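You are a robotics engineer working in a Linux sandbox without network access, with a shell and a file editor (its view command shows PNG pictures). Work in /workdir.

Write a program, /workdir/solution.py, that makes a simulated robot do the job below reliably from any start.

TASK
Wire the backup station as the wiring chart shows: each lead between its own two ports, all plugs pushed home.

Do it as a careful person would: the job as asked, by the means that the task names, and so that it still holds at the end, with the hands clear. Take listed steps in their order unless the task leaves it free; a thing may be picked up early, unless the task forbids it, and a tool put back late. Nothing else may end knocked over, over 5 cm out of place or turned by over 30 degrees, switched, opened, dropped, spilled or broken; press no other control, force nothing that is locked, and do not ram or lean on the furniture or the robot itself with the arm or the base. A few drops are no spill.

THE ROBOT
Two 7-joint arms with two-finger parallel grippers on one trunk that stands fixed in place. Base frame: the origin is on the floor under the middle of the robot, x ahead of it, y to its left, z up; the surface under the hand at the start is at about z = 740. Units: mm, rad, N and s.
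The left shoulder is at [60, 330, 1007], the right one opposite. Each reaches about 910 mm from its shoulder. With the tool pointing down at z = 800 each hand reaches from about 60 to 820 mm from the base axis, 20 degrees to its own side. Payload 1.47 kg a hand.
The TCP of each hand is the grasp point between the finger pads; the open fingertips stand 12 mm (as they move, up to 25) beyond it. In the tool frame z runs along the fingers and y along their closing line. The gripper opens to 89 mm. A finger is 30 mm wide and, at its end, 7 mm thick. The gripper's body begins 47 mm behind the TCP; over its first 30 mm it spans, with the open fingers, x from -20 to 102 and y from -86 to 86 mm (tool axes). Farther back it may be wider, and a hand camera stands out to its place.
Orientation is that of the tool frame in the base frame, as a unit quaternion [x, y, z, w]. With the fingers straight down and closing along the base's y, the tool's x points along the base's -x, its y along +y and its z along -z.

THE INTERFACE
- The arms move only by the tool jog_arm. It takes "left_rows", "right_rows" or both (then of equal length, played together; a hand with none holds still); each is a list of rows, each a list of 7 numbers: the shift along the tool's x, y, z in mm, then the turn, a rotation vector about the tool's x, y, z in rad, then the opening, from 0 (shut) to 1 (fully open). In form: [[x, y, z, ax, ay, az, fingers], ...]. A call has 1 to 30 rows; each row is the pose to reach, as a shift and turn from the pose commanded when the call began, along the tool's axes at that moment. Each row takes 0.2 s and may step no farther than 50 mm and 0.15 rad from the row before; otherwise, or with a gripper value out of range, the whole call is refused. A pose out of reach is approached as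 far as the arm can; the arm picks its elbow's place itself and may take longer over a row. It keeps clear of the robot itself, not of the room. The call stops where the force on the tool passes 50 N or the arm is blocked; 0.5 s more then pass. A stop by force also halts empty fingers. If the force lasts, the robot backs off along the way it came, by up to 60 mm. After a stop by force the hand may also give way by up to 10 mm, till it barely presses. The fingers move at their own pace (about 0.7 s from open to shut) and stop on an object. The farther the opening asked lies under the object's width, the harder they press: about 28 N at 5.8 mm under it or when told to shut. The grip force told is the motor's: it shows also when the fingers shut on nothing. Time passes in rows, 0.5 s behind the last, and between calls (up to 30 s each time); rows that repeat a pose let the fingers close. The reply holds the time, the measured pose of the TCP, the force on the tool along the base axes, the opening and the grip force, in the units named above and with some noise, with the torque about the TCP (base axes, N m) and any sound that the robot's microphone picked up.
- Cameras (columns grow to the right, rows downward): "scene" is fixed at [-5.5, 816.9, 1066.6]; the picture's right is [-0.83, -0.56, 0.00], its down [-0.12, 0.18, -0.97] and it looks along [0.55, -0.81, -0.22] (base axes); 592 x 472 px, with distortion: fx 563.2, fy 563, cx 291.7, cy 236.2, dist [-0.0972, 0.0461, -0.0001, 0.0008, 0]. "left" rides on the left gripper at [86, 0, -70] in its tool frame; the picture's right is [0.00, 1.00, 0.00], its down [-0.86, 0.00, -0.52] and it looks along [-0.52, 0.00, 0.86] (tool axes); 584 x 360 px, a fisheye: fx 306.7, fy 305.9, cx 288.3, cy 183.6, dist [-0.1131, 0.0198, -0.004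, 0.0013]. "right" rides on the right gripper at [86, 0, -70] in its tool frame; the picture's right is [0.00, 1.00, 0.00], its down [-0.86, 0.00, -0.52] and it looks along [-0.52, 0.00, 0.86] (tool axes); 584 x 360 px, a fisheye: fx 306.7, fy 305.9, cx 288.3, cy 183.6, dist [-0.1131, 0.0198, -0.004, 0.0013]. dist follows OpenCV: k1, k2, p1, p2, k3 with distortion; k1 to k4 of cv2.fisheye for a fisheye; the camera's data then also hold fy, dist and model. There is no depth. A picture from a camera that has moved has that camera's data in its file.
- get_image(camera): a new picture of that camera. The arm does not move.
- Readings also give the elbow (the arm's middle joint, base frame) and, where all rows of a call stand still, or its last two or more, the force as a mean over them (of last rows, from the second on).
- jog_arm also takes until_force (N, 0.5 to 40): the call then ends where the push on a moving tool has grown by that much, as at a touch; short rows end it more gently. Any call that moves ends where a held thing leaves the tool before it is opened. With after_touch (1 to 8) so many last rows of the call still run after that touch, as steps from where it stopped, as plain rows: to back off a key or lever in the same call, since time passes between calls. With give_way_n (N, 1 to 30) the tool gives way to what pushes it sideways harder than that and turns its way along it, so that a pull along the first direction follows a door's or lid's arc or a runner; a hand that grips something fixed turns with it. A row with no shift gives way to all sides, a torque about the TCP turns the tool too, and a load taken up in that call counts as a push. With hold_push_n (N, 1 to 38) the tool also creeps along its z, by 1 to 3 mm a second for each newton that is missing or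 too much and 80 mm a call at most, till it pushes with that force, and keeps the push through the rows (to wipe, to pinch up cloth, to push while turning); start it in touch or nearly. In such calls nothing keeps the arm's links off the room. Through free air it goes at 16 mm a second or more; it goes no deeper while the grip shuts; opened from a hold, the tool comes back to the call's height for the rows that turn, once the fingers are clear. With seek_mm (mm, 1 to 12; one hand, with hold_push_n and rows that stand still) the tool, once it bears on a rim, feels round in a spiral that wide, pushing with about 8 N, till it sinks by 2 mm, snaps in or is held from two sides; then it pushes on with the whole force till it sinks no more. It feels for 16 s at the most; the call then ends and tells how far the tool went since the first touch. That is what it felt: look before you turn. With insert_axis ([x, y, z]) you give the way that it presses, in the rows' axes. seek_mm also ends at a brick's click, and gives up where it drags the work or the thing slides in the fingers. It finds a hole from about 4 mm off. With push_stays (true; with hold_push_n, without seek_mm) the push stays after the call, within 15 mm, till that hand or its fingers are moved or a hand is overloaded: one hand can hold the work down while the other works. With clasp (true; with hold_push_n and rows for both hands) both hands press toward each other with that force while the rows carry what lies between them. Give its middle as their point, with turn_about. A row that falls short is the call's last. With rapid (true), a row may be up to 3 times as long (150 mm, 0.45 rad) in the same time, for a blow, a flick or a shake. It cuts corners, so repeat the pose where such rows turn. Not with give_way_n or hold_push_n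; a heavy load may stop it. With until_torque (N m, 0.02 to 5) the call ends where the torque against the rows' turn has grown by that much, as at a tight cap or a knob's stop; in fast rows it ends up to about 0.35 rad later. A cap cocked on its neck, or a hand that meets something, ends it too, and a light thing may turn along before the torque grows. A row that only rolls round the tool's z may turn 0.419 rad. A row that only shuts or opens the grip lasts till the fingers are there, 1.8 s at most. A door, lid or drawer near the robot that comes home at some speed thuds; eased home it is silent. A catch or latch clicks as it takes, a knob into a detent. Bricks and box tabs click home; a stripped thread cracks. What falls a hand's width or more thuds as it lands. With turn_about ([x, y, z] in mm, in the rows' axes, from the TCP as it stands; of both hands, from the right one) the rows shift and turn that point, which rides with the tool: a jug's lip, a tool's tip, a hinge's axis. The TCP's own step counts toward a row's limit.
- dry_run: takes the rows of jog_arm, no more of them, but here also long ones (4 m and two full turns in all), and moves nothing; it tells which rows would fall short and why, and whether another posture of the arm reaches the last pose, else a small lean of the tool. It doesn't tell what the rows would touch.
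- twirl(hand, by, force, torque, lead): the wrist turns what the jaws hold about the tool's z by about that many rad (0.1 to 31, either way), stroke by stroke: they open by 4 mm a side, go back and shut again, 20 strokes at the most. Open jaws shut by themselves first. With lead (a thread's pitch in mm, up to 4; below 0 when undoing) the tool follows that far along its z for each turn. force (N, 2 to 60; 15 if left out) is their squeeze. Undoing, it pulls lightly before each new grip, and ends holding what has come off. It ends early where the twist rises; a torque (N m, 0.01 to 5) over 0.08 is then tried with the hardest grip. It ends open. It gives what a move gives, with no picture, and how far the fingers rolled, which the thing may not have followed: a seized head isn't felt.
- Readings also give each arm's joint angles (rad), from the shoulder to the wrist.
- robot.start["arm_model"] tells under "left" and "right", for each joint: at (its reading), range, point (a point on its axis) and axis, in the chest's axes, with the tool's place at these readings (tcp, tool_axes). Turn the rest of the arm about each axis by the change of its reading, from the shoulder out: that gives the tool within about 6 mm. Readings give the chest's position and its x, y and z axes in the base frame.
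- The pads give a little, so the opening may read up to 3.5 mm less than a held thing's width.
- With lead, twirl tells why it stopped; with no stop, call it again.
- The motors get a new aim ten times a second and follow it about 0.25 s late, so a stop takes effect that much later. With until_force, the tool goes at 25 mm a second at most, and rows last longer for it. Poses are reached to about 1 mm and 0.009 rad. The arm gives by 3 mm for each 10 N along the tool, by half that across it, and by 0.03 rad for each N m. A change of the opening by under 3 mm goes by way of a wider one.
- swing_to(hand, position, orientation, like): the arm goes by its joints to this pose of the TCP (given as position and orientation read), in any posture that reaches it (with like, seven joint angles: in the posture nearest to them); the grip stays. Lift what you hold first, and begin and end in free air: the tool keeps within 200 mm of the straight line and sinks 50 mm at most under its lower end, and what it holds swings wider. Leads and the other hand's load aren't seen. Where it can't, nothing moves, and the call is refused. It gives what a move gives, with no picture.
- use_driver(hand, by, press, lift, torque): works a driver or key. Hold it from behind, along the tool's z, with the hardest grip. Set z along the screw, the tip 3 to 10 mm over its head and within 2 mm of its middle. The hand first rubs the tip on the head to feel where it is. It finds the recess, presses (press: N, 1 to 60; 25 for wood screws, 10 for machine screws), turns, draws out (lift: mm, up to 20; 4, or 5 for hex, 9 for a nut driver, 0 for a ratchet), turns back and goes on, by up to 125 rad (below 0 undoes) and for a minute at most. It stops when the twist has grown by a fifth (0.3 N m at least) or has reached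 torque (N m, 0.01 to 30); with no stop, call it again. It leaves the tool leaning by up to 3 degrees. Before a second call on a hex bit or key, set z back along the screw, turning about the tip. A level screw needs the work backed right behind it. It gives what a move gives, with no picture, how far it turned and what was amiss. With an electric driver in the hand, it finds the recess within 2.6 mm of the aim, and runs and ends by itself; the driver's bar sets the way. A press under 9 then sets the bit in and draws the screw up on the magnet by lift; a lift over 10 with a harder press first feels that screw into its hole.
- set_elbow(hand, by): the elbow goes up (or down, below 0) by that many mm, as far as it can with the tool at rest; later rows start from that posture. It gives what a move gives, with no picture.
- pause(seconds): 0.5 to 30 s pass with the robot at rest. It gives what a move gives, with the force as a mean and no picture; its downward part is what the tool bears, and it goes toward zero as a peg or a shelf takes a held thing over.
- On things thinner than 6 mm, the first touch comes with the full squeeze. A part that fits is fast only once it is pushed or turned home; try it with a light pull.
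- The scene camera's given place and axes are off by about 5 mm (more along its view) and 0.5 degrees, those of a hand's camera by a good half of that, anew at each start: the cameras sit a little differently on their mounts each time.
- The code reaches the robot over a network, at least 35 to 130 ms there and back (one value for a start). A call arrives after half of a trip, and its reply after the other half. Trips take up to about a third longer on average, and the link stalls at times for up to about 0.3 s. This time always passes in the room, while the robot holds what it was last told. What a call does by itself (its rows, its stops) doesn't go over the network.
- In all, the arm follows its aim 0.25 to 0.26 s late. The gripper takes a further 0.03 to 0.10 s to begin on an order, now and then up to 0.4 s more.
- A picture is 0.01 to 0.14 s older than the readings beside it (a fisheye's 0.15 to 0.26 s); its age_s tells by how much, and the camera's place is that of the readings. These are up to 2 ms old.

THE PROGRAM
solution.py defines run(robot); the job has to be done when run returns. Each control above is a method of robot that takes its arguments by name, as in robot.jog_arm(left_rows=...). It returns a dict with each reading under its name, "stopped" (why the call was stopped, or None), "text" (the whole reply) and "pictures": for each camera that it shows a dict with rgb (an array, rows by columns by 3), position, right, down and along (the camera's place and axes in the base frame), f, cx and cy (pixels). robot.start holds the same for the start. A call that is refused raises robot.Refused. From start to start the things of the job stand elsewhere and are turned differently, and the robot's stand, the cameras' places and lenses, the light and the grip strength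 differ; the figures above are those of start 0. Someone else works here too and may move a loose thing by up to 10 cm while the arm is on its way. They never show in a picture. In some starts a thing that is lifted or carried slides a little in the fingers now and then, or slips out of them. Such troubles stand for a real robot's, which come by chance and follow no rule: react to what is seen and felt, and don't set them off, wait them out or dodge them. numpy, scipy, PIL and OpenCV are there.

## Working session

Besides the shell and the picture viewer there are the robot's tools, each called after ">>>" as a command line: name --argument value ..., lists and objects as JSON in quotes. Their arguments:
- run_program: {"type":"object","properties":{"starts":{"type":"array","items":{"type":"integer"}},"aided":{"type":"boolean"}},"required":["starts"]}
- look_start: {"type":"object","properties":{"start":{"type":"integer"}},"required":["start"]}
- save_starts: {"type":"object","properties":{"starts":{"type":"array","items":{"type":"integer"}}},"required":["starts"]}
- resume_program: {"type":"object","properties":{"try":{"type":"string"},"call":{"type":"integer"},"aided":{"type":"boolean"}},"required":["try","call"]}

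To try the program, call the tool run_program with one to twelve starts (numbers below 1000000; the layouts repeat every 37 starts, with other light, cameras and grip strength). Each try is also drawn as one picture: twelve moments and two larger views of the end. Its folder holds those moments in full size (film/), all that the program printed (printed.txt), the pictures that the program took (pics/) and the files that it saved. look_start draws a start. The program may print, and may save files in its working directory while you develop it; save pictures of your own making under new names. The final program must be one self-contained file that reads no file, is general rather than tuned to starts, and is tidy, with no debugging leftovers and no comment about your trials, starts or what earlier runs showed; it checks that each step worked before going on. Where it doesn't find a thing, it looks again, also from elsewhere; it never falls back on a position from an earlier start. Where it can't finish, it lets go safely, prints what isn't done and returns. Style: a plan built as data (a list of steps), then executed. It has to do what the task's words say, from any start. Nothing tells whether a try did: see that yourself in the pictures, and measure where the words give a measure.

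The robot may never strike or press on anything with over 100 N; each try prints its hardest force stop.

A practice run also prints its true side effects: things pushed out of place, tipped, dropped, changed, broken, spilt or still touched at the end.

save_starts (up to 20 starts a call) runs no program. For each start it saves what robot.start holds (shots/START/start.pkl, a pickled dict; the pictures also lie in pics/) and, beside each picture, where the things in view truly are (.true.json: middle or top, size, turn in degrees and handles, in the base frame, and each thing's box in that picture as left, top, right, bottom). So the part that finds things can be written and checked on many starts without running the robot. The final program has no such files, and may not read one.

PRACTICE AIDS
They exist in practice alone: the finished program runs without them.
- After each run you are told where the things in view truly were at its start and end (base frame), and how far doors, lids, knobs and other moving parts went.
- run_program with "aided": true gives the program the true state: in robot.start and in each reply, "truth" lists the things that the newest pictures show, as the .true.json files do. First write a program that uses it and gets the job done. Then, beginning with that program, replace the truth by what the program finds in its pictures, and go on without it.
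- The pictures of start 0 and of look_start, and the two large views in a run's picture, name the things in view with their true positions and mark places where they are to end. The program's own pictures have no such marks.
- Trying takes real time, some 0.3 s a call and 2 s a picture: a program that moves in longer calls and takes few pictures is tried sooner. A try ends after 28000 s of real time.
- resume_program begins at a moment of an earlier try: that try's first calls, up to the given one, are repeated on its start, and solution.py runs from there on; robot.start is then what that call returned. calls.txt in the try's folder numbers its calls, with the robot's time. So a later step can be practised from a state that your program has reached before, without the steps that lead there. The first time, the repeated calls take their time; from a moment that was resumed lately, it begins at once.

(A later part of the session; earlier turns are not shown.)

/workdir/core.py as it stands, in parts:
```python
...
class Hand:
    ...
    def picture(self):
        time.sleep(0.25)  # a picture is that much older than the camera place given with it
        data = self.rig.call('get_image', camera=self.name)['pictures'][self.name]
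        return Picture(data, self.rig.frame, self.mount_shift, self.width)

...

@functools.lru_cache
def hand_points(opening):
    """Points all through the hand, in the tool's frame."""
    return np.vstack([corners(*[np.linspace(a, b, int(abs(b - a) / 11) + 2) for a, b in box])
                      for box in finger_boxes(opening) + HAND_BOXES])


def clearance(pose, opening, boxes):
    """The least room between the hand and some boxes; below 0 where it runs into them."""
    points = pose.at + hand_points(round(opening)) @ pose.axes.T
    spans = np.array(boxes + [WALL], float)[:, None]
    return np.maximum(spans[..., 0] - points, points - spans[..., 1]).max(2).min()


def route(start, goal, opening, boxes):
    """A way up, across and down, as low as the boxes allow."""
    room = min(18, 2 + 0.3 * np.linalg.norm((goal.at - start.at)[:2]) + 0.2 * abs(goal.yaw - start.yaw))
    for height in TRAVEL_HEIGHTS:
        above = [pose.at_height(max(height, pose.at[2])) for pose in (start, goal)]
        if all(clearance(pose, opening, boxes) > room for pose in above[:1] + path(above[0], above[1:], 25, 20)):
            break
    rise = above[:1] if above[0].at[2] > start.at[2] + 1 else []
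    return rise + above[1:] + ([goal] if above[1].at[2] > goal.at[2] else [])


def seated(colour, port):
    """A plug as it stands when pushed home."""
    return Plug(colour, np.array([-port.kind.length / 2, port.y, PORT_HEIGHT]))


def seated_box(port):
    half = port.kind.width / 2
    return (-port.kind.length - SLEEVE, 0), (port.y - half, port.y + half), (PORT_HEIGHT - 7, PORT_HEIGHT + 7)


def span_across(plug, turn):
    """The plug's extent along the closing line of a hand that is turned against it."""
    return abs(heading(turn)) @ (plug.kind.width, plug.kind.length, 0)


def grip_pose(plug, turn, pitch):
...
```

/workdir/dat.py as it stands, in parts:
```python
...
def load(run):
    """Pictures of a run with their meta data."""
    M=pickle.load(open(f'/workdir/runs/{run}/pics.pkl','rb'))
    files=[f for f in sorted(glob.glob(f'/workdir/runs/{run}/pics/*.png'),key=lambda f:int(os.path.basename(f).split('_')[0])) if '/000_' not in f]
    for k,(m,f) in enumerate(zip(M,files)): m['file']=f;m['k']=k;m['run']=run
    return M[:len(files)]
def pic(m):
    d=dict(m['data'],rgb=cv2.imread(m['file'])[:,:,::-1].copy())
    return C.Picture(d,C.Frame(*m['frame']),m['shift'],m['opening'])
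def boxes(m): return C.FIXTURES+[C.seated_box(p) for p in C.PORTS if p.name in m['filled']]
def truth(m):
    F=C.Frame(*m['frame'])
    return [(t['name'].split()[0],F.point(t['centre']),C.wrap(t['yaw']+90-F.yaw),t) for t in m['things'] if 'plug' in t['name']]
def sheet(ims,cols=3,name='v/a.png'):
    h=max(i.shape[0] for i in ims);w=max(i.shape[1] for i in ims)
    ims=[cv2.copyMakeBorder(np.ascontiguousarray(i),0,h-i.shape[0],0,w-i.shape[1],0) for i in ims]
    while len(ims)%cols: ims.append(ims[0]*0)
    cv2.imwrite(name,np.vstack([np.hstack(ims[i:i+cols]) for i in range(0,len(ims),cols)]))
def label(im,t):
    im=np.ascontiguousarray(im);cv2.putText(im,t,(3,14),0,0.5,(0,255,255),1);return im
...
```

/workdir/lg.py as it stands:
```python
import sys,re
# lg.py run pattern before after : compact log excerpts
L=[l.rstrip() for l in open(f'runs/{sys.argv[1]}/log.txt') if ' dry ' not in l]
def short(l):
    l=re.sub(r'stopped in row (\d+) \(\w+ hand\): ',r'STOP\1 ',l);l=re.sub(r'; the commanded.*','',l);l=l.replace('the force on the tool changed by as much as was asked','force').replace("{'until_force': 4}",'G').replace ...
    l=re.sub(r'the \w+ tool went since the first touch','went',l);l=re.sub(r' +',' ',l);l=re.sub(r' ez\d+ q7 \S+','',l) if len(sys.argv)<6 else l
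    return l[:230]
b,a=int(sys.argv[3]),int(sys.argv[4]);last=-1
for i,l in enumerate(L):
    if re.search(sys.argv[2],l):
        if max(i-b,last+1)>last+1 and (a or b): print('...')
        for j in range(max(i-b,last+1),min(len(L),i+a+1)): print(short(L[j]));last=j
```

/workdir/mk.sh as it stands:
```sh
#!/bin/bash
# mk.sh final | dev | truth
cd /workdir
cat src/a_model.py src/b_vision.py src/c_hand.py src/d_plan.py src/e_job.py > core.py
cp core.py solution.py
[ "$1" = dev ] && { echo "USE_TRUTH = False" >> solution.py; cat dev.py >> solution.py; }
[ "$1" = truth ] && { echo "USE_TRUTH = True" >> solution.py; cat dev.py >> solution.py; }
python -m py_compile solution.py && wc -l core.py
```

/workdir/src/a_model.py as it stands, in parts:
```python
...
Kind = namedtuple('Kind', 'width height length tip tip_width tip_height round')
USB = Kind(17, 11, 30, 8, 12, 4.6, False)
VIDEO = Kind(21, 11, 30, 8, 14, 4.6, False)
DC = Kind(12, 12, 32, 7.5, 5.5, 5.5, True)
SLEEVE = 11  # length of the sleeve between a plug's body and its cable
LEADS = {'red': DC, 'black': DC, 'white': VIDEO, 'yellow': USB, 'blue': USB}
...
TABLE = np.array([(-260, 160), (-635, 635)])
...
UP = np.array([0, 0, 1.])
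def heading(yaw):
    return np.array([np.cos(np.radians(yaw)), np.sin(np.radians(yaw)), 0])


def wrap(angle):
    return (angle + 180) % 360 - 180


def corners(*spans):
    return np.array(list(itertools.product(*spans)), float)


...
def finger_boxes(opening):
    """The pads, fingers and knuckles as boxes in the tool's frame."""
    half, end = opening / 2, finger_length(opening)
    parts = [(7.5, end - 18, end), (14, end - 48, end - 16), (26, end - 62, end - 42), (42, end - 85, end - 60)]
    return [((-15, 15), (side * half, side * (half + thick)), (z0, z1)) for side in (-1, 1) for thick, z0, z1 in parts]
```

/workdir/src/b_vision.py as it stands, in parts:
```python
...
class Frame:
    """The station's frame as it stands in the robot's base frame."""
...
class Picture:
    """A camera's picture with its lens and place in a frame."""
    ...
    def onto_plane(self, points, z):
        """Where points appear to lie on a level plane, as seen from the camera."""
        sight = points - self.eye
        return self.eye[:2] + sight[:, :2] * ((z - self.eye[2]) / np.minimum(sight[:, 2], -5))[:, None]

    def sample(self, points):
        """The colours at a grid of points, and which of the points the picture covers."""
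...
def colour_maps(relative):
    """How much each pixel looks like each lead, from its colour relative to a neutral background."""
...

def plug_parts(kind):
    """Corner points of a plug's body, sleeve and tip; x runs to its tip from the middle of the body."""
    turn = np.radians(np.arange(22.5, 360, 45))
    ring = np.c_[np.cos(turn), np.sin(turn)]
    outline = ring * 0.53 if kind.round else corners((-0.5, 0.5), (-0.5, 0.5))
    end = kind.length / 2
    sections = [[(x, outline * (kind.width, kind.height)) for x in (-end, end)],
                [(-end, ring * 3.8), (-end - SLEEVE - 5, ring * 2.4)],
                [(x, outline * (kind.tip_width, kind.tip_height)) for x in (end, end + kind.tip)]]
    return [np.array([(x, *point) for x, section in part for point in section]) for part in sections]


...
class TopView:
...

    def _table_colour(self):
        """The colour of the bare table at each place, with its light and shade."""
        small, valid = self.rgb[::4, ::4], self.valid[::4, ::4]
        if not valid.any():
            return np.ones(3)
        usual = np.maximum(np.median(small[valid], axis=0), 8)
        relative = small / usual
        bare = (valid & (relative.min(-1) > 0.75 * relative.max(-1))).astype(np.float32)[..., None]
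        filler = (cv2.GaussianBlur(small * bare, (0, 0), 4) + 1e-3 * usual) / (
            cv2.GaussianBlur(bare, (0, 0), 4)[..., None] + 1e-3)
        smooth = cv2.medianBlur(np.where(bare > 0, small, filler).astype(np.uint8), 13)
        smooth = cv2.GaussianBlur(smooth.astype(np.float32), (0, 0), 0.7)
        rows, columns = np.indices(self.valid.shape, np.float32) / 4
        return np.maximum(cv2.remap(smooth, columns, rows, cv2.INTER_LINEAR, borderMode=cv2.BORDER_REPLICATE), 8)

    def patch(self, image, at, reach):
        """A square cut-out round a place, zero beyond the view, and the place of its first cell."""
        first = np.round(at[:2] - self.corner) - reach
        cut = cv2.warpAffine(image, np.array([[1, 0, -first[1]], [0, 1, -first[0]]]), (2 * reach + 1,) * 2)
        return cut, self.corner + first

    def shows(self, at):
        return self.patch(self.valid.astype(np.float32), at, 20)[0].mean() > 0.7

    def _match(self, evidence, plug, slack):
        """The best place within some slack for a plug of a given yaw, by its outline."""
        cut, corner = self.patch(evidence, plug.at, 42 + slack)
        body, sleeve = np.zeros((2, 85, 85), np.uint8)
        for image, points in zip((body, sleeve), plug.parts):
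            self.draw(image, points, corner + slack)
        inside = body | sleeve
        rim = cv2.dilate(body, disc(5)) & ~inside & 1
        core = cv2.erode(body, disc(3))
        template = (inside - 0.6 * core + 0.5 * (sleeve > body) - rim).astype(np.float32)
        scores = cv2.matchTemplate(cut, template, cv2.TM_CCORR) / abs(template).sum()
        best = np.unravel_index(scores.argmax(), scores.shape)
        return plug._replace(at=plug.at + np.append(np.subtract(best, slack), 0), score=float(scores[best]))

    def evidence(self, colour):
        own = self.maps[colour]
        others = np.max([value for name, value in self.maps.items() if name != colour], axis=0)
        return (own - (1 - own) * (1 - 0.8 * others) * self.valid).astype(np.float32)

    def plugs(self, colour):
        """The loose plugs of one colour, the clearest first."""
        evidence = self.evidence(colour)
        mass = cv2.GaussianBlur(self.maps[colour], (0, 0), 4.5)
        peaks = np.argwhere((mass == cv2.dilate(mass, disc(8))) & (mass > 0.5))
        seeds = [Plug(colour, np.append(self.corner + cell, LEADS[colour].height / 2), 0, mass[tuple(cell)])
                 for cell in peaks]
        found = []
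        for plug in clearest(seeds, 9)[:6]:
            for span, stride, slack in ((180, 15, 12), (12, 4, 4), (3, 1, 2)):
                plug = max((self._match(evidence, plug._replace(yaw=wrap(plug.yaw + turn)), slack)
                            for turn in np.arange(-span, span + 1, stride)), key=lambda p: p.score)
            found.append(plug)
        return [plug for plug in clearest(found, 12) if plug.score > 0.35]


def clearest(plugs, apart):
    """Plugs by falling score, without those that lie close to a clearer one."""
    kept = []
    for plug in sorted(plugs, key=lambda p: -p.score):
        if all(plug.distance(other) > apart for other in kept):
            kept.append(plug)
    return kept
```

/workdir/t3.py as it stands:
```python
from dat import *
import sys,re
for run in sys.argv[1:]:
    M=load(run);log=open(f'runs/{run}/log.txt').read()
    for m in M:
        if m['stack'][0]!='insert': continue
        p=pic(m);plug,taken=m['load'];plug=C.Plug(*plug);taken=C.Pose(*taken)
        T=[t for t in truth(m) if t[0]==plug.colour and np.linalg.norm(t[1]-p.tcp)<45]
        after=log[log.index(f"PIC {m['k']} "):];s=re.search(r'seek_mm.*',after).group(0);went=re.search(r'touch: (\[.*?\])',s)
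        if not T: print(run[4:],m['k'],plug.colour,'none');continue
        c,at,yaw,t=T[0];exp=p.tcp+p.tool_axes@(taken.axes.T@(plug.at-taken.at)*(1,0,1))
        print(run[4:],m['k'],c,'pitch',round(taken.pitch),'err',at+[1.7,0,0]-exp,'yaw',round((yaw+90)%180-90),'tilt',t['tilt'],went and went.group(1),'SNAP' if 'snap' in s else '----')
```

View /workdir/v/a.png

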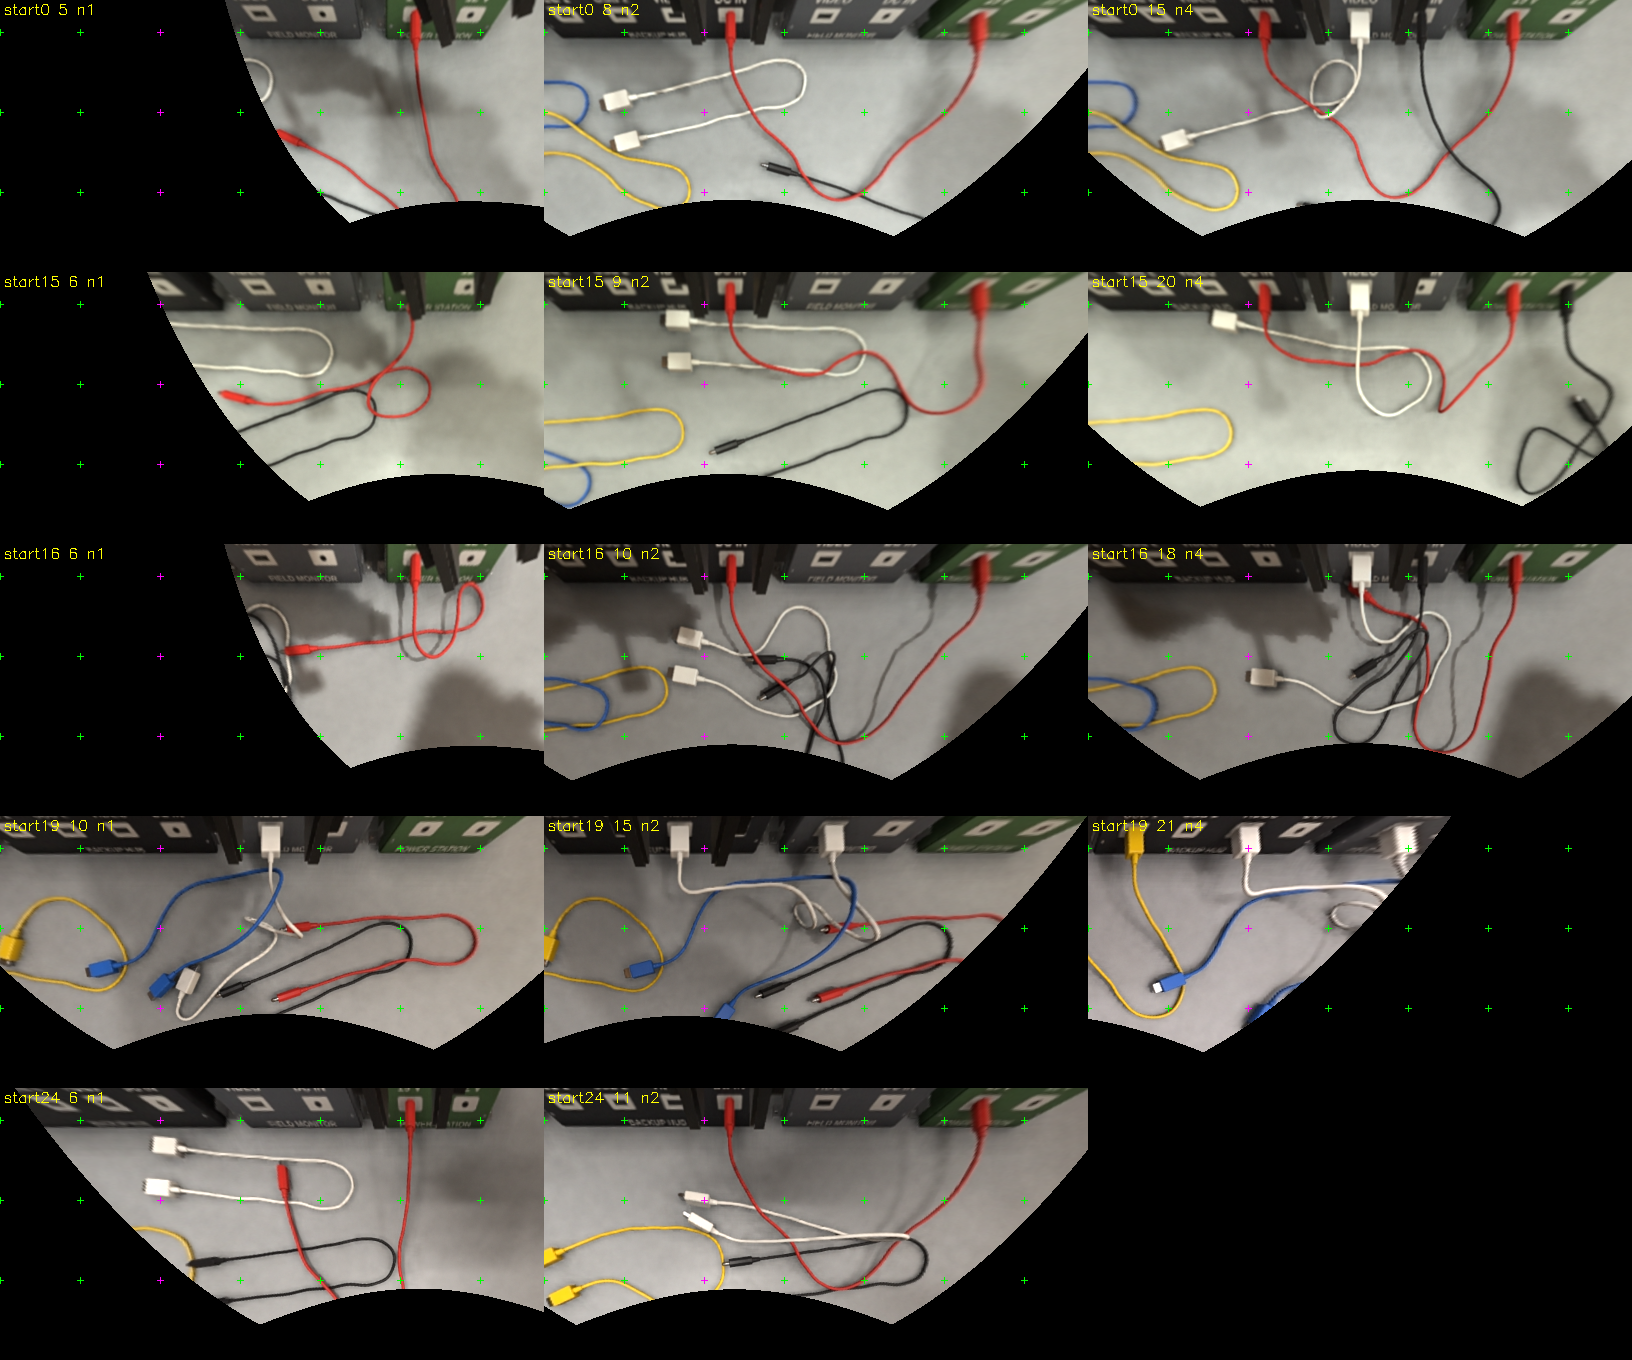

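```bash
cd /workdir; python t3.py 008_start0 008_start15 008_start16 008_start19 008_start24 | cut -c1-130; python - <<'EOF'
from dat import *
ims=[]
for run in ('008_start0','008_start15','008_start16','008_start19','008_start24'):
    for m in load(run):
        if m['stack'][0]=='insert':
            im=cv2.imread(m['file'])[60:300,220:364];ims.append(label(cv2.convertScaleAbs(im,alpha=1.3),f"{run[9:]} {m['k']}"))
sheet(ims,12)
EOF
```

```text
start0 4 red pitch 14 err [-0.5  0.4  0.3] yaw 1 tilt 91 [8.3, 0.5, 1.5] SNAP
start0 7 red pitch 8 err [ 0.1 -0.2 -0.6] yaw 1 tilt 90 [6.9, -0.2, 0.9] SNAP
start0 11 black pitch 14 err [ 0.2  0.1 -0.7] yaw 1 tilt 90 [9.1, -0.7, 0.4] SNAP
start0 14 white pitch 8 err [ 0.4 -0.1 -0.5] yaw 1 tilt 90 [7.8, 0.3, 1.5] SNAP
start0 17 white pitch 8 err [ 0.3 -0.4  0.1] yaw 1 tilt 90 [7.4, -0.3, 1.3] SNAP
start0 20 yellow pitch 8 err [-0.3 -0.3  0.3] yaw 1 tilt 90 [9.6, -1.6, 2.5] SNAP
start0 23 yellow pitch 8 err [ 0.4  0.1 -1. ] yaw 1 tilt 90 [9.8, -2.3, 3.1] SNAP
start0 26 blue pitch 8 err [ 0.2  0.  -0.3] yaw 1 tilt 90 [7.4, -0.1, 1.5] SNAP
start0 29 blue pitch 8 err [ 0.5  0.  -0.9] yaw 1 tilt 90 [7.5, 0.0, 1.4] SNAP
start0 32 black pitch 8 err [ 0.4  0.4 -0.9] yaw 0 tilt 90 [7.8, 0.1, 1.4] SNAP
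start15 5 red pitch 8 err [ 0.  -0.7 -0.4] yaw 1 tilt 90 [7.9, -0.4, 1.6] SNAP
start15 8 red pitch 8 err [ 1.6  0.1 -0.4] yaw 0 tilt 90 [7.6, -0.1, 1.1] SNAP
start15 11 black pitch 27 err [ 0.9  0.4 -0.5] yaw 0 tilt 90 [11.3, -0.3, 0.6] SNAP
start15 13 black pitch 27 err [ 0.9  0.1 -0.1] yaw -1 tilt 91 [9.1, -0.5, 0.9] SNAP
start15 16 black pitch 20 err [1.  0.2 1.8] yaw -9 tilt 80 [6.2, 1.6, 1.2] ----
start15 19 white pitch 8 err [0.5 0.1 0.4] yaw 0 tilt 90 [7.7, -0.1, 1.6] SNAP
start15 35 yellow pitch 8 err [ 0.   0.4 -0.5] yaw 0 tilt 90 [8.0, -0.4, 1.7] SNAP
start15 38 yellow pitch 8 err [ 0.1 -0.3 -0.1] yaw 0 tilt 90 [7.0, 0.1, 1.4] SNAP
start15 41 blue pitch 8 err [ 0.3  0.3 -0.8] yaw 1 tilt 90 [7.7, -0.1, 2.1] SNAP
start15 44 blue pitch 8 err [ 1.2 -0.1 -0.4] yaw 0 tilt 90 [8.1, 0.0, 1.8] SNAP
start16 5 red pitch 8 err [ 1.8 -0.8 -0.2] yaw 0 tilt 90 [7.7, 0.1, 1.4] SNAP
start16 9 red pitch 8 err [-0.   0.3 -0.4] yaw 1 tilt 90 [7.4, -0.3, 1.3] SNAP
start16 14 black pitch 15 err [ 1.7  0.7 -0.2] yaw 4 tilt 89 [9.5, -1.3, 2.5] SNAP
start16 17 white pitch 14 err [ 0.5 -0.5 -0.2] yaw 1 tilt 89 [7.7, -0.2, 1.4] SNAP
start16 20 white pitch 8 err [ 0.5 -0.1  0.4] yaw 0 tilt 90 [7.0, -0.2, 1.7] SNAP
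start16 24 yellow pitch 8 err [ 1.5 -0.1  0.1] yaw 1 tilt 90 [7.5, -0.3, 1.7] SNAP
start16 27 yellow pitch 8 err [ 1.5  0.3 -0.1] yaw 0 tilt 90 [10.0, -2.6, 2.5] SNAP
start16 30 blue pitch 8 err [-0.1 -0.1 -0.1] yaw 1 tilt 90 [8.0, -0.4, 1.5] SNAP
start16 33 blue pitch 8 err [ 1.1  0.3 -0.5] yaw 0 tilt 90 [7.9, 0.2, 2.0] SNAP
start16 38 black pitch 8 err [ 1.8 -0.4  2.3] yaw -10 tilt 80 [5.7, -0.3, 4.1] ----
start19 5 white pitch 27 err [-0.4 -0.2  0.3] yaw 1 tilt 90 [3.7, 4.1, 2.4] ----
start19 9 white pitch 8 err [-0.7  0.1 -0.8] yaw 1 tilt 90 [10.0, 2.6, 2.8] SNAP
start19 14 white pitch 8 err [-0.6 -0.5  0.1] yaw -1 tilt 90 [7.6, -1.5, 1.4] SNAP
start19 17 yellow pitch 2 err [ 0.5 -0.1 -0.7] yaw 0 tilt 90 [8.5, 0.5, 1.8] SNAP
start19 20 yellow pitch 8 err [ 0.5  0.6 -0.1] yaw 0 tilt 90 [7.8, 0.5, 1.7] SNAP
start19 24 blue pitch 8 err [0.4 1.  0.8] yaw 2 tilt 90 [10.2, 1.5, 3.7] SNAP
start19 27 blue pitch 8 err [ 0.5  0.4 -0.3] yaw 1 tilt 90 [10.1, 2.1, 2.0] SNAP
start24 5 red pitch 8 err [-0.2 -0.4 -0.6] yaw 0 tilt 90 [8.0, -0.1, 1.2] SNAP
start24 10 red pitch 8 err [-0.6 -0.2 -0.4] yaw 1 tilt 89 [8.2, 0.8, 1.3] SNAP
start24 15 white pitch 20 err [ 0.6 -0.3 -0.4] yaw -1 tilt 90 [7.6, 3.8, 2.2] ----
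start24 17 white pitch 8 err [ 3.9 -0.2  2.4] yaw 1 tilt 87 [6.9, -2.1, 5.1] ----
start24 20 white pitch 14 err [-0.1 -0.6  1.9] yaw -1 tilt 92 [12.3, 0.0, 1.0] SNAP
start24 22 yellow pitch 8 err [ 0.5 -0.1 -0. ] yaw 1 tilt 90 [7.8, -0.3, 1.9] SNAP
start24 25 yellow pitch 8 err [ 0.2  0.2 -0.1] yaw 1 tilt 90 [9.7, -2.9, 2.5] SNAP
```

View /workdir/v/a.png

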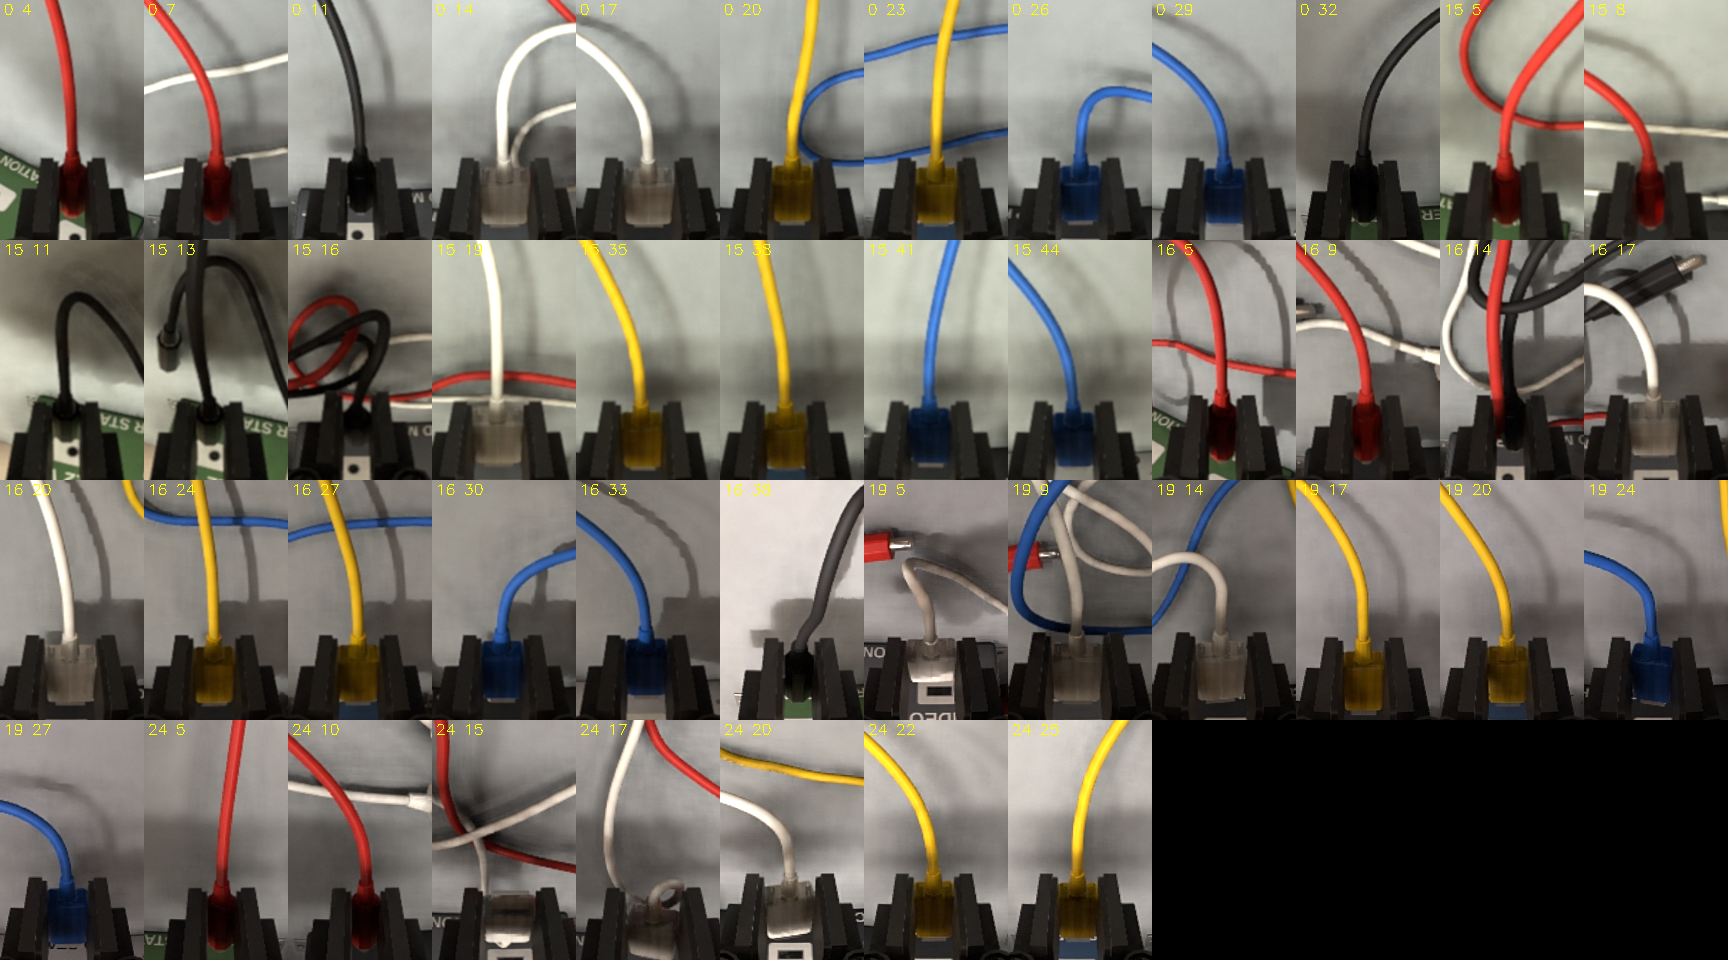

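```bash
cd /workdir; grep -h -o 'heard: .*' runs/00[5-8]*/log.txt | cut -c1-60 | sort | uniq -c; python lg.py 008_start15 'PIC 1[13] ' 0 12 | cut -c1-250; python lg.py 008_start0 'PIC 4 ' 8 10| cut -c1-250; grep -h -A1 '^insert' -B1 runs/008*/log.txt | grep -o ' w[0-9.]*' | sort | uniq -c | sort -k2 | tr '\n' ' '
```

```text
      2 heard: pop
     34 heard: snap stopped in row 5 (left hand): it sank and bears 
      6 heard: snap stopped in row 5 (right hand): it sank and bears
...
 #118 PIC 11 ['insert', 'connect']
 #119 t146.9 l [ -51.3 -370.5 63.9]y-0p27r-15 F[ 0. -1. -0.] w12.2
 #120 t147.8 l [ -48.9 -370.9 61.8]y-0p27r-15 F[ 1. 0. -0.] w12.2
 #121 t148.6 l [ -49.5 -369.8 61. ]y-0p27r-15 F[ 0. -0. 0.] w12.2
 #122 t154.2 l [ -24.9 -371.2 60.5]y1p17r-13 F[ 0. 1. -1.] w12.2 {seek4} went: [11.3, -0.3, 0.6] heard: snap STOP5 sank
 #123 t156.2 l [ -38.4 -371.3 59.6]y0p17r-13 F[-1. 0. -0.] w12.2 heard: pop
 #124 t157.1 l [ -49.2 -370.5 59.7]y0p27r-15 F[ 0. -1. 0.] w12.2
 #125 t158.7 l [ -49.9 -370.3 61.8]y-0p27r-15 F[1. 0. 0.] w12.2
 #126 t167.2 l [ -27.7 -367.2 60.4]y-0p27r-14 F[1. 0. 0.] w0.0 {seek8} went: [10.4, 4.3, -0.7] STOP5 the held thing left the tool
 #127 t168.4 l [ -41.5 -366.7 59.2]y-0p27r-14 F[-0. 1. -0.] w0.0
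 #128 t169.2 l [ -65.7 -365.3 59.3]y-0p27r-14 F[0. 0. 0.] w0.0
 !! insert the black plug did not go into power station 12 V
 !! connect the black plug did not go into power station 12 V
...
 #166 PIC 13 ['insert', 'connect']
 #167 t208.1 l [ -50.6 -372.4 61.2]y0p27r-15 F[-1. 1. 0.] w12.2
 #168 t208.9 l [ -51.3 -370.6 60.6]y0p27r-15 F[ 0. -0. 0.] w12.2
 #169 t213.2 l [ -28.7 -371.5 60.3]y1p22r-12 F[-0. -0. -1.] w12.2 {seek4} went: [9.1, -0.5, 0.9] heard: snap STOP5 sank
 #170 t214.4 l [ -28.5 -372.3 60.1]y1p22r-12 F[ 1. -1. 1.] w22.8
 #171 t215.9 l [ -29.3 -370.1 94.7]y0p22r-12 F[-0. -0. 0.] w22.8
 #172 t217.1 l [ -30.2 -369.8 176.6]y1p22r-12 F[-1. 0. -0.] w22.8
 #173 t218.6 l [-105.3 -376.1 174.5]y0p0r-15 F[ 0. -0. 1.] w22.8
 #174 t219.4 l [-104.6 -376.9 167.9]y0p0r-15 F[1. 0. 0.] w22.8
 #175 PIC 14 ['look', 'connect']
connect black monitor DC IN
choose_grip black@[ -64.1 -406.3]/-22/s0.90 monitor DC IN
 #176 t225.7 l [-247.2 448. 261. ]y35p0r-0 F[-0. -0. 0.] w22.8
...
 #41 t45.7 l [ -74.6 -165.5 45.2]y81p14r0 F[-1. 1. -0.] w21.7
 #42 t46.5 l [ -74.8 -165.4 46.8]y81p14r-0 F[-0. -1. -1.] w21.7
 #43 t49.0 l [ -74.5 -166.1 29.3]y81p14r-0 F[0. 1. 0.] w21.7 G
 #44 t50.2 l [ -74.3 -166.1 29.7]y81p14r-0 F[-0. 0. 0.] w12.0
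insert power station 19 V Grip(left [ -75.8 -165.2 29.2]y81p14r0 turn0 home=[ -28. -303.4 56.1]y0p14r-30)
 #45 t52.2 l [ -73.5 -165.7 95.3]y81p14r-0 F[1. 0. 0.] w12.0
 #46 t55.6 l [ -67.7 -303.8 96.1]y-0p14r-30 F[-0. 0. 1.] w12.0
 #47 t57.4 l [ -68.9 -303.7 57.5]y0p14r-30 F[-0. 0. 0.] w12.0
 #48 PIC 4 ['insert', 'connect']
 #49 t58.7 l [ -42.9 -302.5 57.7]y-0p14r-30 F[-0. 1. -0.] w12.0
 #50 t59.5 l [ -45.1 -304. 56.4]y0p14r-30 F[-0. 1. 0.] w12.0
 #51 t63.7 l [ -23.4 -303.3 57.1]y0p10r-27 F[-1. -0. -1.] w12.0 {seek4} went: [8.3, 0.5, 1.5] heard: snap STOP5 sank
 #52 t64.9 l [ -23.4 -303.3 57.2]y0p10r-27 F[-0. 0. -1.] w22.7
 #53 t66.5 l [ -24.5 -304.1 89.9]y0p10r-27 F[-0. -0. -1.] w22.7
 #54 t67.6 l [ -20.6 -302.2 174.4]y1p10r-27 F[0. 0. 0.] w22.7
 #55 t68.6 l [-104.6 -314.6 174.6]y0p0r-30 F[1. 0. 0.] w22.7
 #56 t69.7 l [-104.4 -314.2 168.3]y-0p0r-30 F[1. 0. 1.] w22.7
 #57 PIC 5 ['look', 'connect']
connect red hub DC IN
      2  w11.5       2  w11.7       2  w11.8       6  w11.9       4  w12.0       4  w12.1       6  w12.2       2  w12.4       2  w12.7       3  w16.7       4  w16.8       2  w16.9       2  w17.0       6  w17.1       5  w17.2       6  w17.3       6  w17.4       2  w18.5       2  w20.8       6  w21.2       6  w21.3       2  w21.4       2  w22.1       2  w22.8       2  w23.5 
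```

```bash
cd /workdir; python - <<'EOF'
s=open('dat.py').read()
s=s.replace("    return C.Picture(d,C.Frame(*m['frame']),m['shift'],m['opening'])","    return C.Picture(d,C.Frame(*m['frame']),m['shift']+(np.array([0,-0.28,-1.23]) if m['run']<'009' else 0),m['opening'])")
open('dat.py','w').write(s)

s=open('src/a_model.py').read()
s=s.replace("DC = Kind(12, 12, 32, 7.5, 5.5, 5.5, True)","DC = Kind(12, 12, 30, 9, 5.5, 5.5, True)")
for a,b in((376,375),(257,255),(154,153),(92,91),(30,29),(-32,-33),(-141,-140),(-315,-314),(-377,-376)):
    import re
    s,n=re.subn(r"(Port\('[^']*', )%d,"%a,r"\g<1>%d,"%b,s);assert n==1,a
open('src/a_model.py','w').write(s)

s=open('src/b_vision.py').read()
i=s.index('def plug_parts');
s=s[:i]+'''@functools.lru_cache
def plug_parts(kind):
    """Corner points of a plug's body, sleeve, first bit of cable and tip; x runs to its tip from the body's middle."""
    turn = np.radians(np.arange(22.5, 360, 45))
    ring = np.c_[np.cos(turn), np.sin(turn)]
    outline = ring * 0.52 if kind.round else corners((-0.5, 0.5), (-0.5, 0.5))
    end = kind.length / 2
    sections = [[(x, outline * (kind.width, kind.height)) for x in (-end, end)],
                [(-end, ring * 3.6), (-end - SLEEVE, ring * 2.8)],
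                [(x, ring * 2.2) for x in (-end - SLEEVE, -end - SLEEVE - 9)],
                [(x, outline * (kind.tip_width, kind.tip_height)) for x in (end, end + kind.tip)]]
    return [np.array([(x, *point) for x, section in part for point in section]) for part in sections]


class Plug(namedtuple('Plug', 'colour at yaw score on_edge', defaults=(0, 0, False))):
    """A plug: the middle of its body, and the way its tip points."""

    @property
    def kind(self):
        return LEADS[self.colour]

    @property
    def parts(self):
        aside = heading(self.yaw + 90)
        axes = np.array([heading(self.yaw), UP, aside] if self.on_edge else [heading(self.yaw), aside, UP])
        lift = UP * self.on_edge * (self.kind.width - self.kind.height) / 2
        return [self.at + lift + points @ axes for points in plug_parts(self.kind)]

    def distance(self, other):
        return np.linalg.norm((self.at - other.at)[:2])


def disc(radius):
    return cv2.getStructuringElement(cv2.MORPH_ELLIPSE, (2 * radius + 1,) * 2)


def slopes(image, blur):
    """An image's gradient, as two channels."""
    smooth = cv2.GaussianBlur(image.astype(np.float32), (0, 0), blur)
    return np.dstack([cv2.Sobel(smooth, cv2.CV_32F, dx, 1 - dx) / 8 for dx in (0, 1)])


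class TopView:
    """The table as seen from above in 1 mm cells, made from one hand picture; rows run along x, columns along y."""

    PLANE = 6
    REACH = 44  # half the size of a plug's template

    def __init__(self, picture, fixed_boxes):
        self.picture = picture
        reach = 1.4 * picture.eye[2]
        self.corner, far = (np.clip(picture.eye[:2] + way * reach, *TABLE.T).astype(int) for way in (-1, 1))
        x, y = np.mgrid[self.corner[0]:far[0], self.corner[1]:far[1]]
        self.rgb, covered = picture.sample(np.dstack([x, y, np.full_like(x, self.PLANE)]))
        hidden = np.zeros(x.shape, np.uint8)
        for box in fixed_boxes:
            self.draw(hidden, corners(*box))
        for box in finger_boxes(picture.opening):
            self.draw(hidden, picture.tcp + corners(*box) @ picture.tool_axes.T)
        near = np.hypot(x - picture.eye[0], y - picture.eye[1]) < reach
        self.valid = covered & near & (cv2.dilate(hidden, disc(3)) == 0)
        maps = colour_maps(self.rgb / self._table_colour())
        self.maps = {colour: (value * self.valid).astype(np.float32) for colour, value in maps.items()}
        self.clutter = np.max(list(self.maps.values()), axis=0)

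    def draw(self, image, points, corner=None, scale=1):
        """Fills the outline that a convex solid has in this view."""
        cells = self.picture.onto_plane(points, self.PLANE) - (self.corner if corner is None else corner)
        cells = (cells[:, ::-1] + 0.5) * scale - 0.5
        cv2.fillConvexPoly(image, cv2.convexHull(np.round(cells * 8).astype(np.int32)), 1, shift=3)

'''+s[s.index('    def _table_colour'):s.index('    def _match')]+'''    def evidence(self, colour):
        """Three channels: whether a cell has the colour, and the way in which an edge there leads into it."""
        own = self.maps[colour]
        others = np.max([value for name, value in self.maps.items() if name != colour], axis=0)
        area = own - (1 - own) * (1 - 0.8 * others) * self.valid
        if colour in ('white', 'black'):
            edges = slopes(np.log(self.rgb.min(-1) + 8) if colour == 'white' else -np.log(self.rgb.max(-1) + 8), 0.8)
            tinted = np.max([self.maps[name] for name in LEADS if name not in ('white', 'black')], axis=0)
            edges *= 1 - cv2.dilate(tinted, disc(2))[..., None]
        else:
            edges = 0.4 * slopes(own, 0.8)
        soft = KNEE[colour]
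        edges *= (self.valid / (np.linalg.norm(edges, axis=-1) + soft))[..., None]
        return np.dstack([area, edges]).astype(np.float32)

    def _template(self, plug):
        """What a plug makes of the evidence, weighted so that a perfect match scores about 1."""
        size = 2 * self.REACH + 1
        corner = np.round(plug.at[:2]) - self.REACH
        fine = np.zeros((3 * size, 3 * size), np.uint8)
        for points in plug.parts[:3]:
            self.draw(fine, points, corner, 3)
        inside = cv2.resize(fine.astype(np.float32), (size, size), interpolation=cv2.INTER_AREA)
        along = np.tensordot(heading(plug.yaw)[:2], np.indices((size, size)) - self.REACH, 1)
        end = self.picture.onto_plane(plug.parts[2], self.PLANE) - plug.at[:2]
        wanted = along > (end @ heading(plug.yaw)[:2]).min() + 3
        area = (inside - cv2.GaussianBlur(inside, (0, 0), 4)) * wanted
        edges = slopes(inside, 0.8) * wanted[..., None]
        share = AREA[plug.colour]
        return np.dstack([share * area / abs(area).sum(),
                          (1 - share) * edges / np.linalg.norm(edges, axis=-1).sum()]).astype(np.float32)

    def _match(self, evidence, plug, slack):
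        """The best place within some slack for a plug of a given yaw."""
        cut, _ = self.patch(evidence, plug.at, self.REACH + slack)
        scores = cv2.matchTemplate(cut, self._template(plug), cv2.TM_CCORR)
        best = np.unravel_index(scores.argmax(), scores.shape)
        return plug._replace(at=plug.at + np.append(np.subtract(best, slack), 0), score=float(scores[best]))

    def _seeds(self, evidence, colour):
        """Rough places of plugs, from one search of the whole view at half its size."""
        def halved(image):
            return cv2.GaussianBlur(image, (0, 0), 1)[::2, ::2]

        height = LEADS[colour].height / 2
        below = Plug(colour, np.append(self.picture.eye[:2], height))
        field = cv2.copyMakeBorder(halved(evidence), *[self.REACH // 2] * 4, cv2.BORDER_CONSTANT)
        scores = np.max([cv2.matchTemplate(field, halved(self._template(below._replace(yaw=yaw))), cv2.TM_CCORR)
                         for yaw in range(0, 360, 20)], axis=0)
        peaks = np.argwhere((scores == cv2.dilate(scores, disc(7))) & (4 * scores > SEED))
        return [Plug(colour, np.append(self.corner + 2 * cell, height), 0, scores[tuple(cell)]) for cell in peaks]

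    def plugs(self, colour):
        """The loose plugs of one colour, the clearest first."""
        evidence = self.evidence(colour)
        found = []
        for seed, on_edge in itertools.product(clearest(self._seeds(evidence, colour), 14)[:5],
                                               {False, not LEADS[colour].round}):
            plug = seed._replace(on_edge=on_edge)
            for span, stride, slack in ((174, 12, 16), (9, 3, 3), (2, 1, 1)):
                plug = max((self._match(evidence, plug._replace(yaw=wrap(plug.yaw + turn)), slack)
                            for turn in np.arange(-span, span + 1, stride)), key=lambda p: p.score)
            found.append(plug._replace(score=plug.score - 0.05 * on_edge))
        return [plug for plug in clearest(found, 14) if plug.score > THR]


KNEE = dict(white=0.02, black=0.05, red=0.03, yellow=0.03, blue=0.03)
AREA = dict(white=0.25, black=0.5, red=0.5, yellow=0.5, blue=0.5)
SEED = 0.1
THR = 0.2


'''+s[s.index('def clearest'):]
open('src/b_vision.py','w').write(s)
EOF
./mk.sh dev; cat > t5.py <<'EOF'
# detector on logged look pictures against truth:  t5.py colours runs...
from dat import *
import sys, time, collections, multiprocessing as mp
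cv2.setNumThreads(1)
cols=sys.argv[1].split(',') if sys.argv[1]!='all' else list(C.LEADS);runs=sys.argv[2:]
OWN=dict(red=('hub DC IN','power station 19 V'),black=('monitor DC IN','power station 12 V'),white=('hub VIDEO','monitor VIDEO'),yellow=('desk drive DATA','hub USB 1'),blue=('card station DATA','hub USB 2'))
def one(m):
    p=pic(m);v=C.TopView(p,boxes(m));T=truth(m);kind='close' if m['stack'][1]=='look_closely' else 'far';out=[]
    for col in cols:
        if sum(n in OWN[col] for n in m['filled'])==2: continue
        tt=[(at,yaw) for c,at,yaw,t in T if c==col and at[2]<24]
        f=v.plugs(col);used=set()
        for at,yaw in tt:
            tgt=kind=='close' and m['target'][0]==col and np.linalg.norm((m['target'][1]-at)[:2])<20
            d=[np.linalg.norm((q.at-at)[:2]) for q in f];k='target' if tgt else kind
            if not d or min(d)>9:
                if v.shows(at): out.append((m['run'],m['k'],col,k,'MISS',at,None,None))
                continue
            j=int(np.argmin(d));q=f[j];used.add(j)
            if not v.shows(at): continue
            e=q.at-1.3*C.heading(q.yaw)-at;dy=(q.yaw-yaw+90)%180-90
            out.append((m['run'],m['k'],col,k,'OK',at,tuple(q),(e@C.heading(q.yaw),e@C.heading(q.yaw+90),dy,q.score)))
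        for j,q in enumerate(f):
            if j not in used: out.append((m['run'],m['k'],col,kind,'FALSE',q.at,tuple(q),None))
    return out
Ms=[m for run in runs for m in load(run) if m['stack'][0]=='look']
t=time.time();R=sum(mp.Pool(2).map(one,Ms),[]);print('s/pic',(time.time()-t)*2/len(Ms))
pickle.dump(R,open('det.pkl','wb'))
for col in cols:
    for k in('target','close','far'):
        ok=np.array([r[7] for r in R if r[2:5]==(col,k,'OK')]).reshape(-1,4);fs=sorted(r[6][3] for r in R if r[2:5]==(col,k,'FALSE'))
        if len(ok): print(col,k,len(ok),'miss',sum(r[2:5]==(col,k,'MISS') for r in R),'med',np.median(ok[:,:3],0),'sd',ok[:,:3].std(0),'score med %.2f low'%np.median(ok[:,3]),(np.sort(ok[:,3])[:4]*100).astype(int),'false',len(fs),(np.array(fs[::-1][:6])*100).astype(int))
EOF
python t5.py all 008_start0 008_start15 008_start16 008_start19 008_start24
```

```text
1063 core.py
s/pic 7.586111890303122
red target 11 miss 0 med [-2.4  0.1  0. ] sd [0.9 0.9 0.7] score med 0.77 low [71 72 75 75] false 0 []
red close 14 miss 1 med [-2.2  0.8 -0. ] sd [1.3 0.9 0.8] score med 0.70 low [43 51 64 68] false 37 [55 52 44 39 39 39]
red far 20 miss 0 med [-2.5  0.8 -1. ] sd [1.  1.2 0.9] score med 0.69 low [44 59 62 65] false 35 [43 42 41 41 40 39]
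black target 15 miss 0 med [-2.9  0.   0.1] sd [0.9 1.1 7.9] score med 0.71 low [49 63 64 66] false 0 []
black close 42 miss 0 med [-2.8 -0.5  1. ] sd [2.  1.7 3.3] score med 0.76 low [48 51 53 54] false 135 [54 52 50 47 47 46]
black far 55 miss 0 med [-1.5  0.8 -0.5] sd [2.3 1.5 5.4] score med 0.71 low [45 45 46 48] false 210 [58 57 56 54 52 52]
white target 15 miss 0 med [-1.3  0.4  0.1] sd [1.6 1.9 8.7] score med 0.55 low [29 40 43 46] false 0 []
white close 28 miss 4 med [-1.4  0.6 -0.5] sd [3.6 1.3 5.8] score med 0.50 low [31 33 39 40] false 176 [47 46 45 44 43 41]
white far 24 miss 7 med [-2.6  1.5 -1.9] sd [2.4 2.3 7.3] score med 0.51 low [37 38 39 41] false 250 [47 44 43 42 41 41]
yellow target 10 miss 0 med [-2.5  0.1 -0. ] sd [0.5 0.5 1.1] score med 0.76 low [73 74 75 75] false 0 []
yellow close 18 miss 1 med [-2.3  0.1 -0.1] sd [1.4 1.8 2.3] score med 0.69 low [48 56 57 62] false 145 [36 35 35 34 34 34]
yellow far 50 miss 0 med [-1.6  1.5 -1. ] sd [1.6 1.2 1.3] score med 0.67 low [43 44 50 51] false 130 [34 34 33 33 33 32]
blue target 8 miss 0 med [-3.5 -0.4 -0. ] sd [0.6 0.6 0.7] score med 0.74 low [72 72 74 74] false 0 []
blue close 21 miss 0 med [-3.3 -0.1  0.9] sd [1.4 1.2 1.5] score med 0.66 low [56 59 60 60] false 103 [49 39 38 38 38 37]
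blue far 41 miss 0 med [-2.1  0.7 -0.9] sd [1.7 1.4 1.9] score med 0.67 low [31 37 55 56] false 121 [36 36 36 35 34 33]
```

```bash
cd /workdir; cat > dv.py <<'EOF'
# dv.py colour MISS|FALSE|LOW n : crops of the detector's worst cases
from dat import *
import sys
R=pickle.load(open('det.pkl','rb'));ims=[];cache={}
for spec in sys.argv[1:]:
    col,what,n=spec.split(':')
    rs=[r for r in R if r[2] in col and r[4]==('OK' if what in('LOW','YAW','TGT') else what) and (what!='TGT' or r[3]=='target')]
    rs.sort(key=lambda r:0 if what=='MISS' else -r[6][3] if what=='FALSE' else -abs(r[7][2]) if what=='YAW' else r[6][3])
    for r in rs[:int(n)]:
        m=cache.setdefault(r[0],load(r[0]))[r[1]];p=pic(m);s=1.7
        x,y=np.mgrid[50:-50:-1/s,50:-50:-1/s];im,ok=p.sample(np.dstack([x+r[5][0],y+r[5][1],np.full_like(x,6)]))
        im=np.clip(im*150/max(np.median(im),30),0,255).astype(np.uint8)[:,:,::-1].copy()
        if r[6]:
            for pts in C.Plug(*r[6]).parts[:3]:
                c=(50-(p.onto_plane(pts,6)-r[5][:2]))*s
                cv2.polylines(im,[cv2.convexHull(c[:,::-1].round().astype(np.int32))],True,(0,255,0) if r[4]=='OK' else (255,0,255))
        ims.append(label(im,f"{r[0][9:]}:{r[1]} {r[3][0]} {r[4][0]} {r[6][3] if r[6] else 0:.2f}"))
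sheet(ims,9)
EOF
python dv.py white:MISS:9 white:FALSE:9 white:LOW:9 black:FALSE:9 black:LOW:9 red,blue,yellow:FALSE:6 red,blue,yellow:MISS:3
```

```text
(no output)
```

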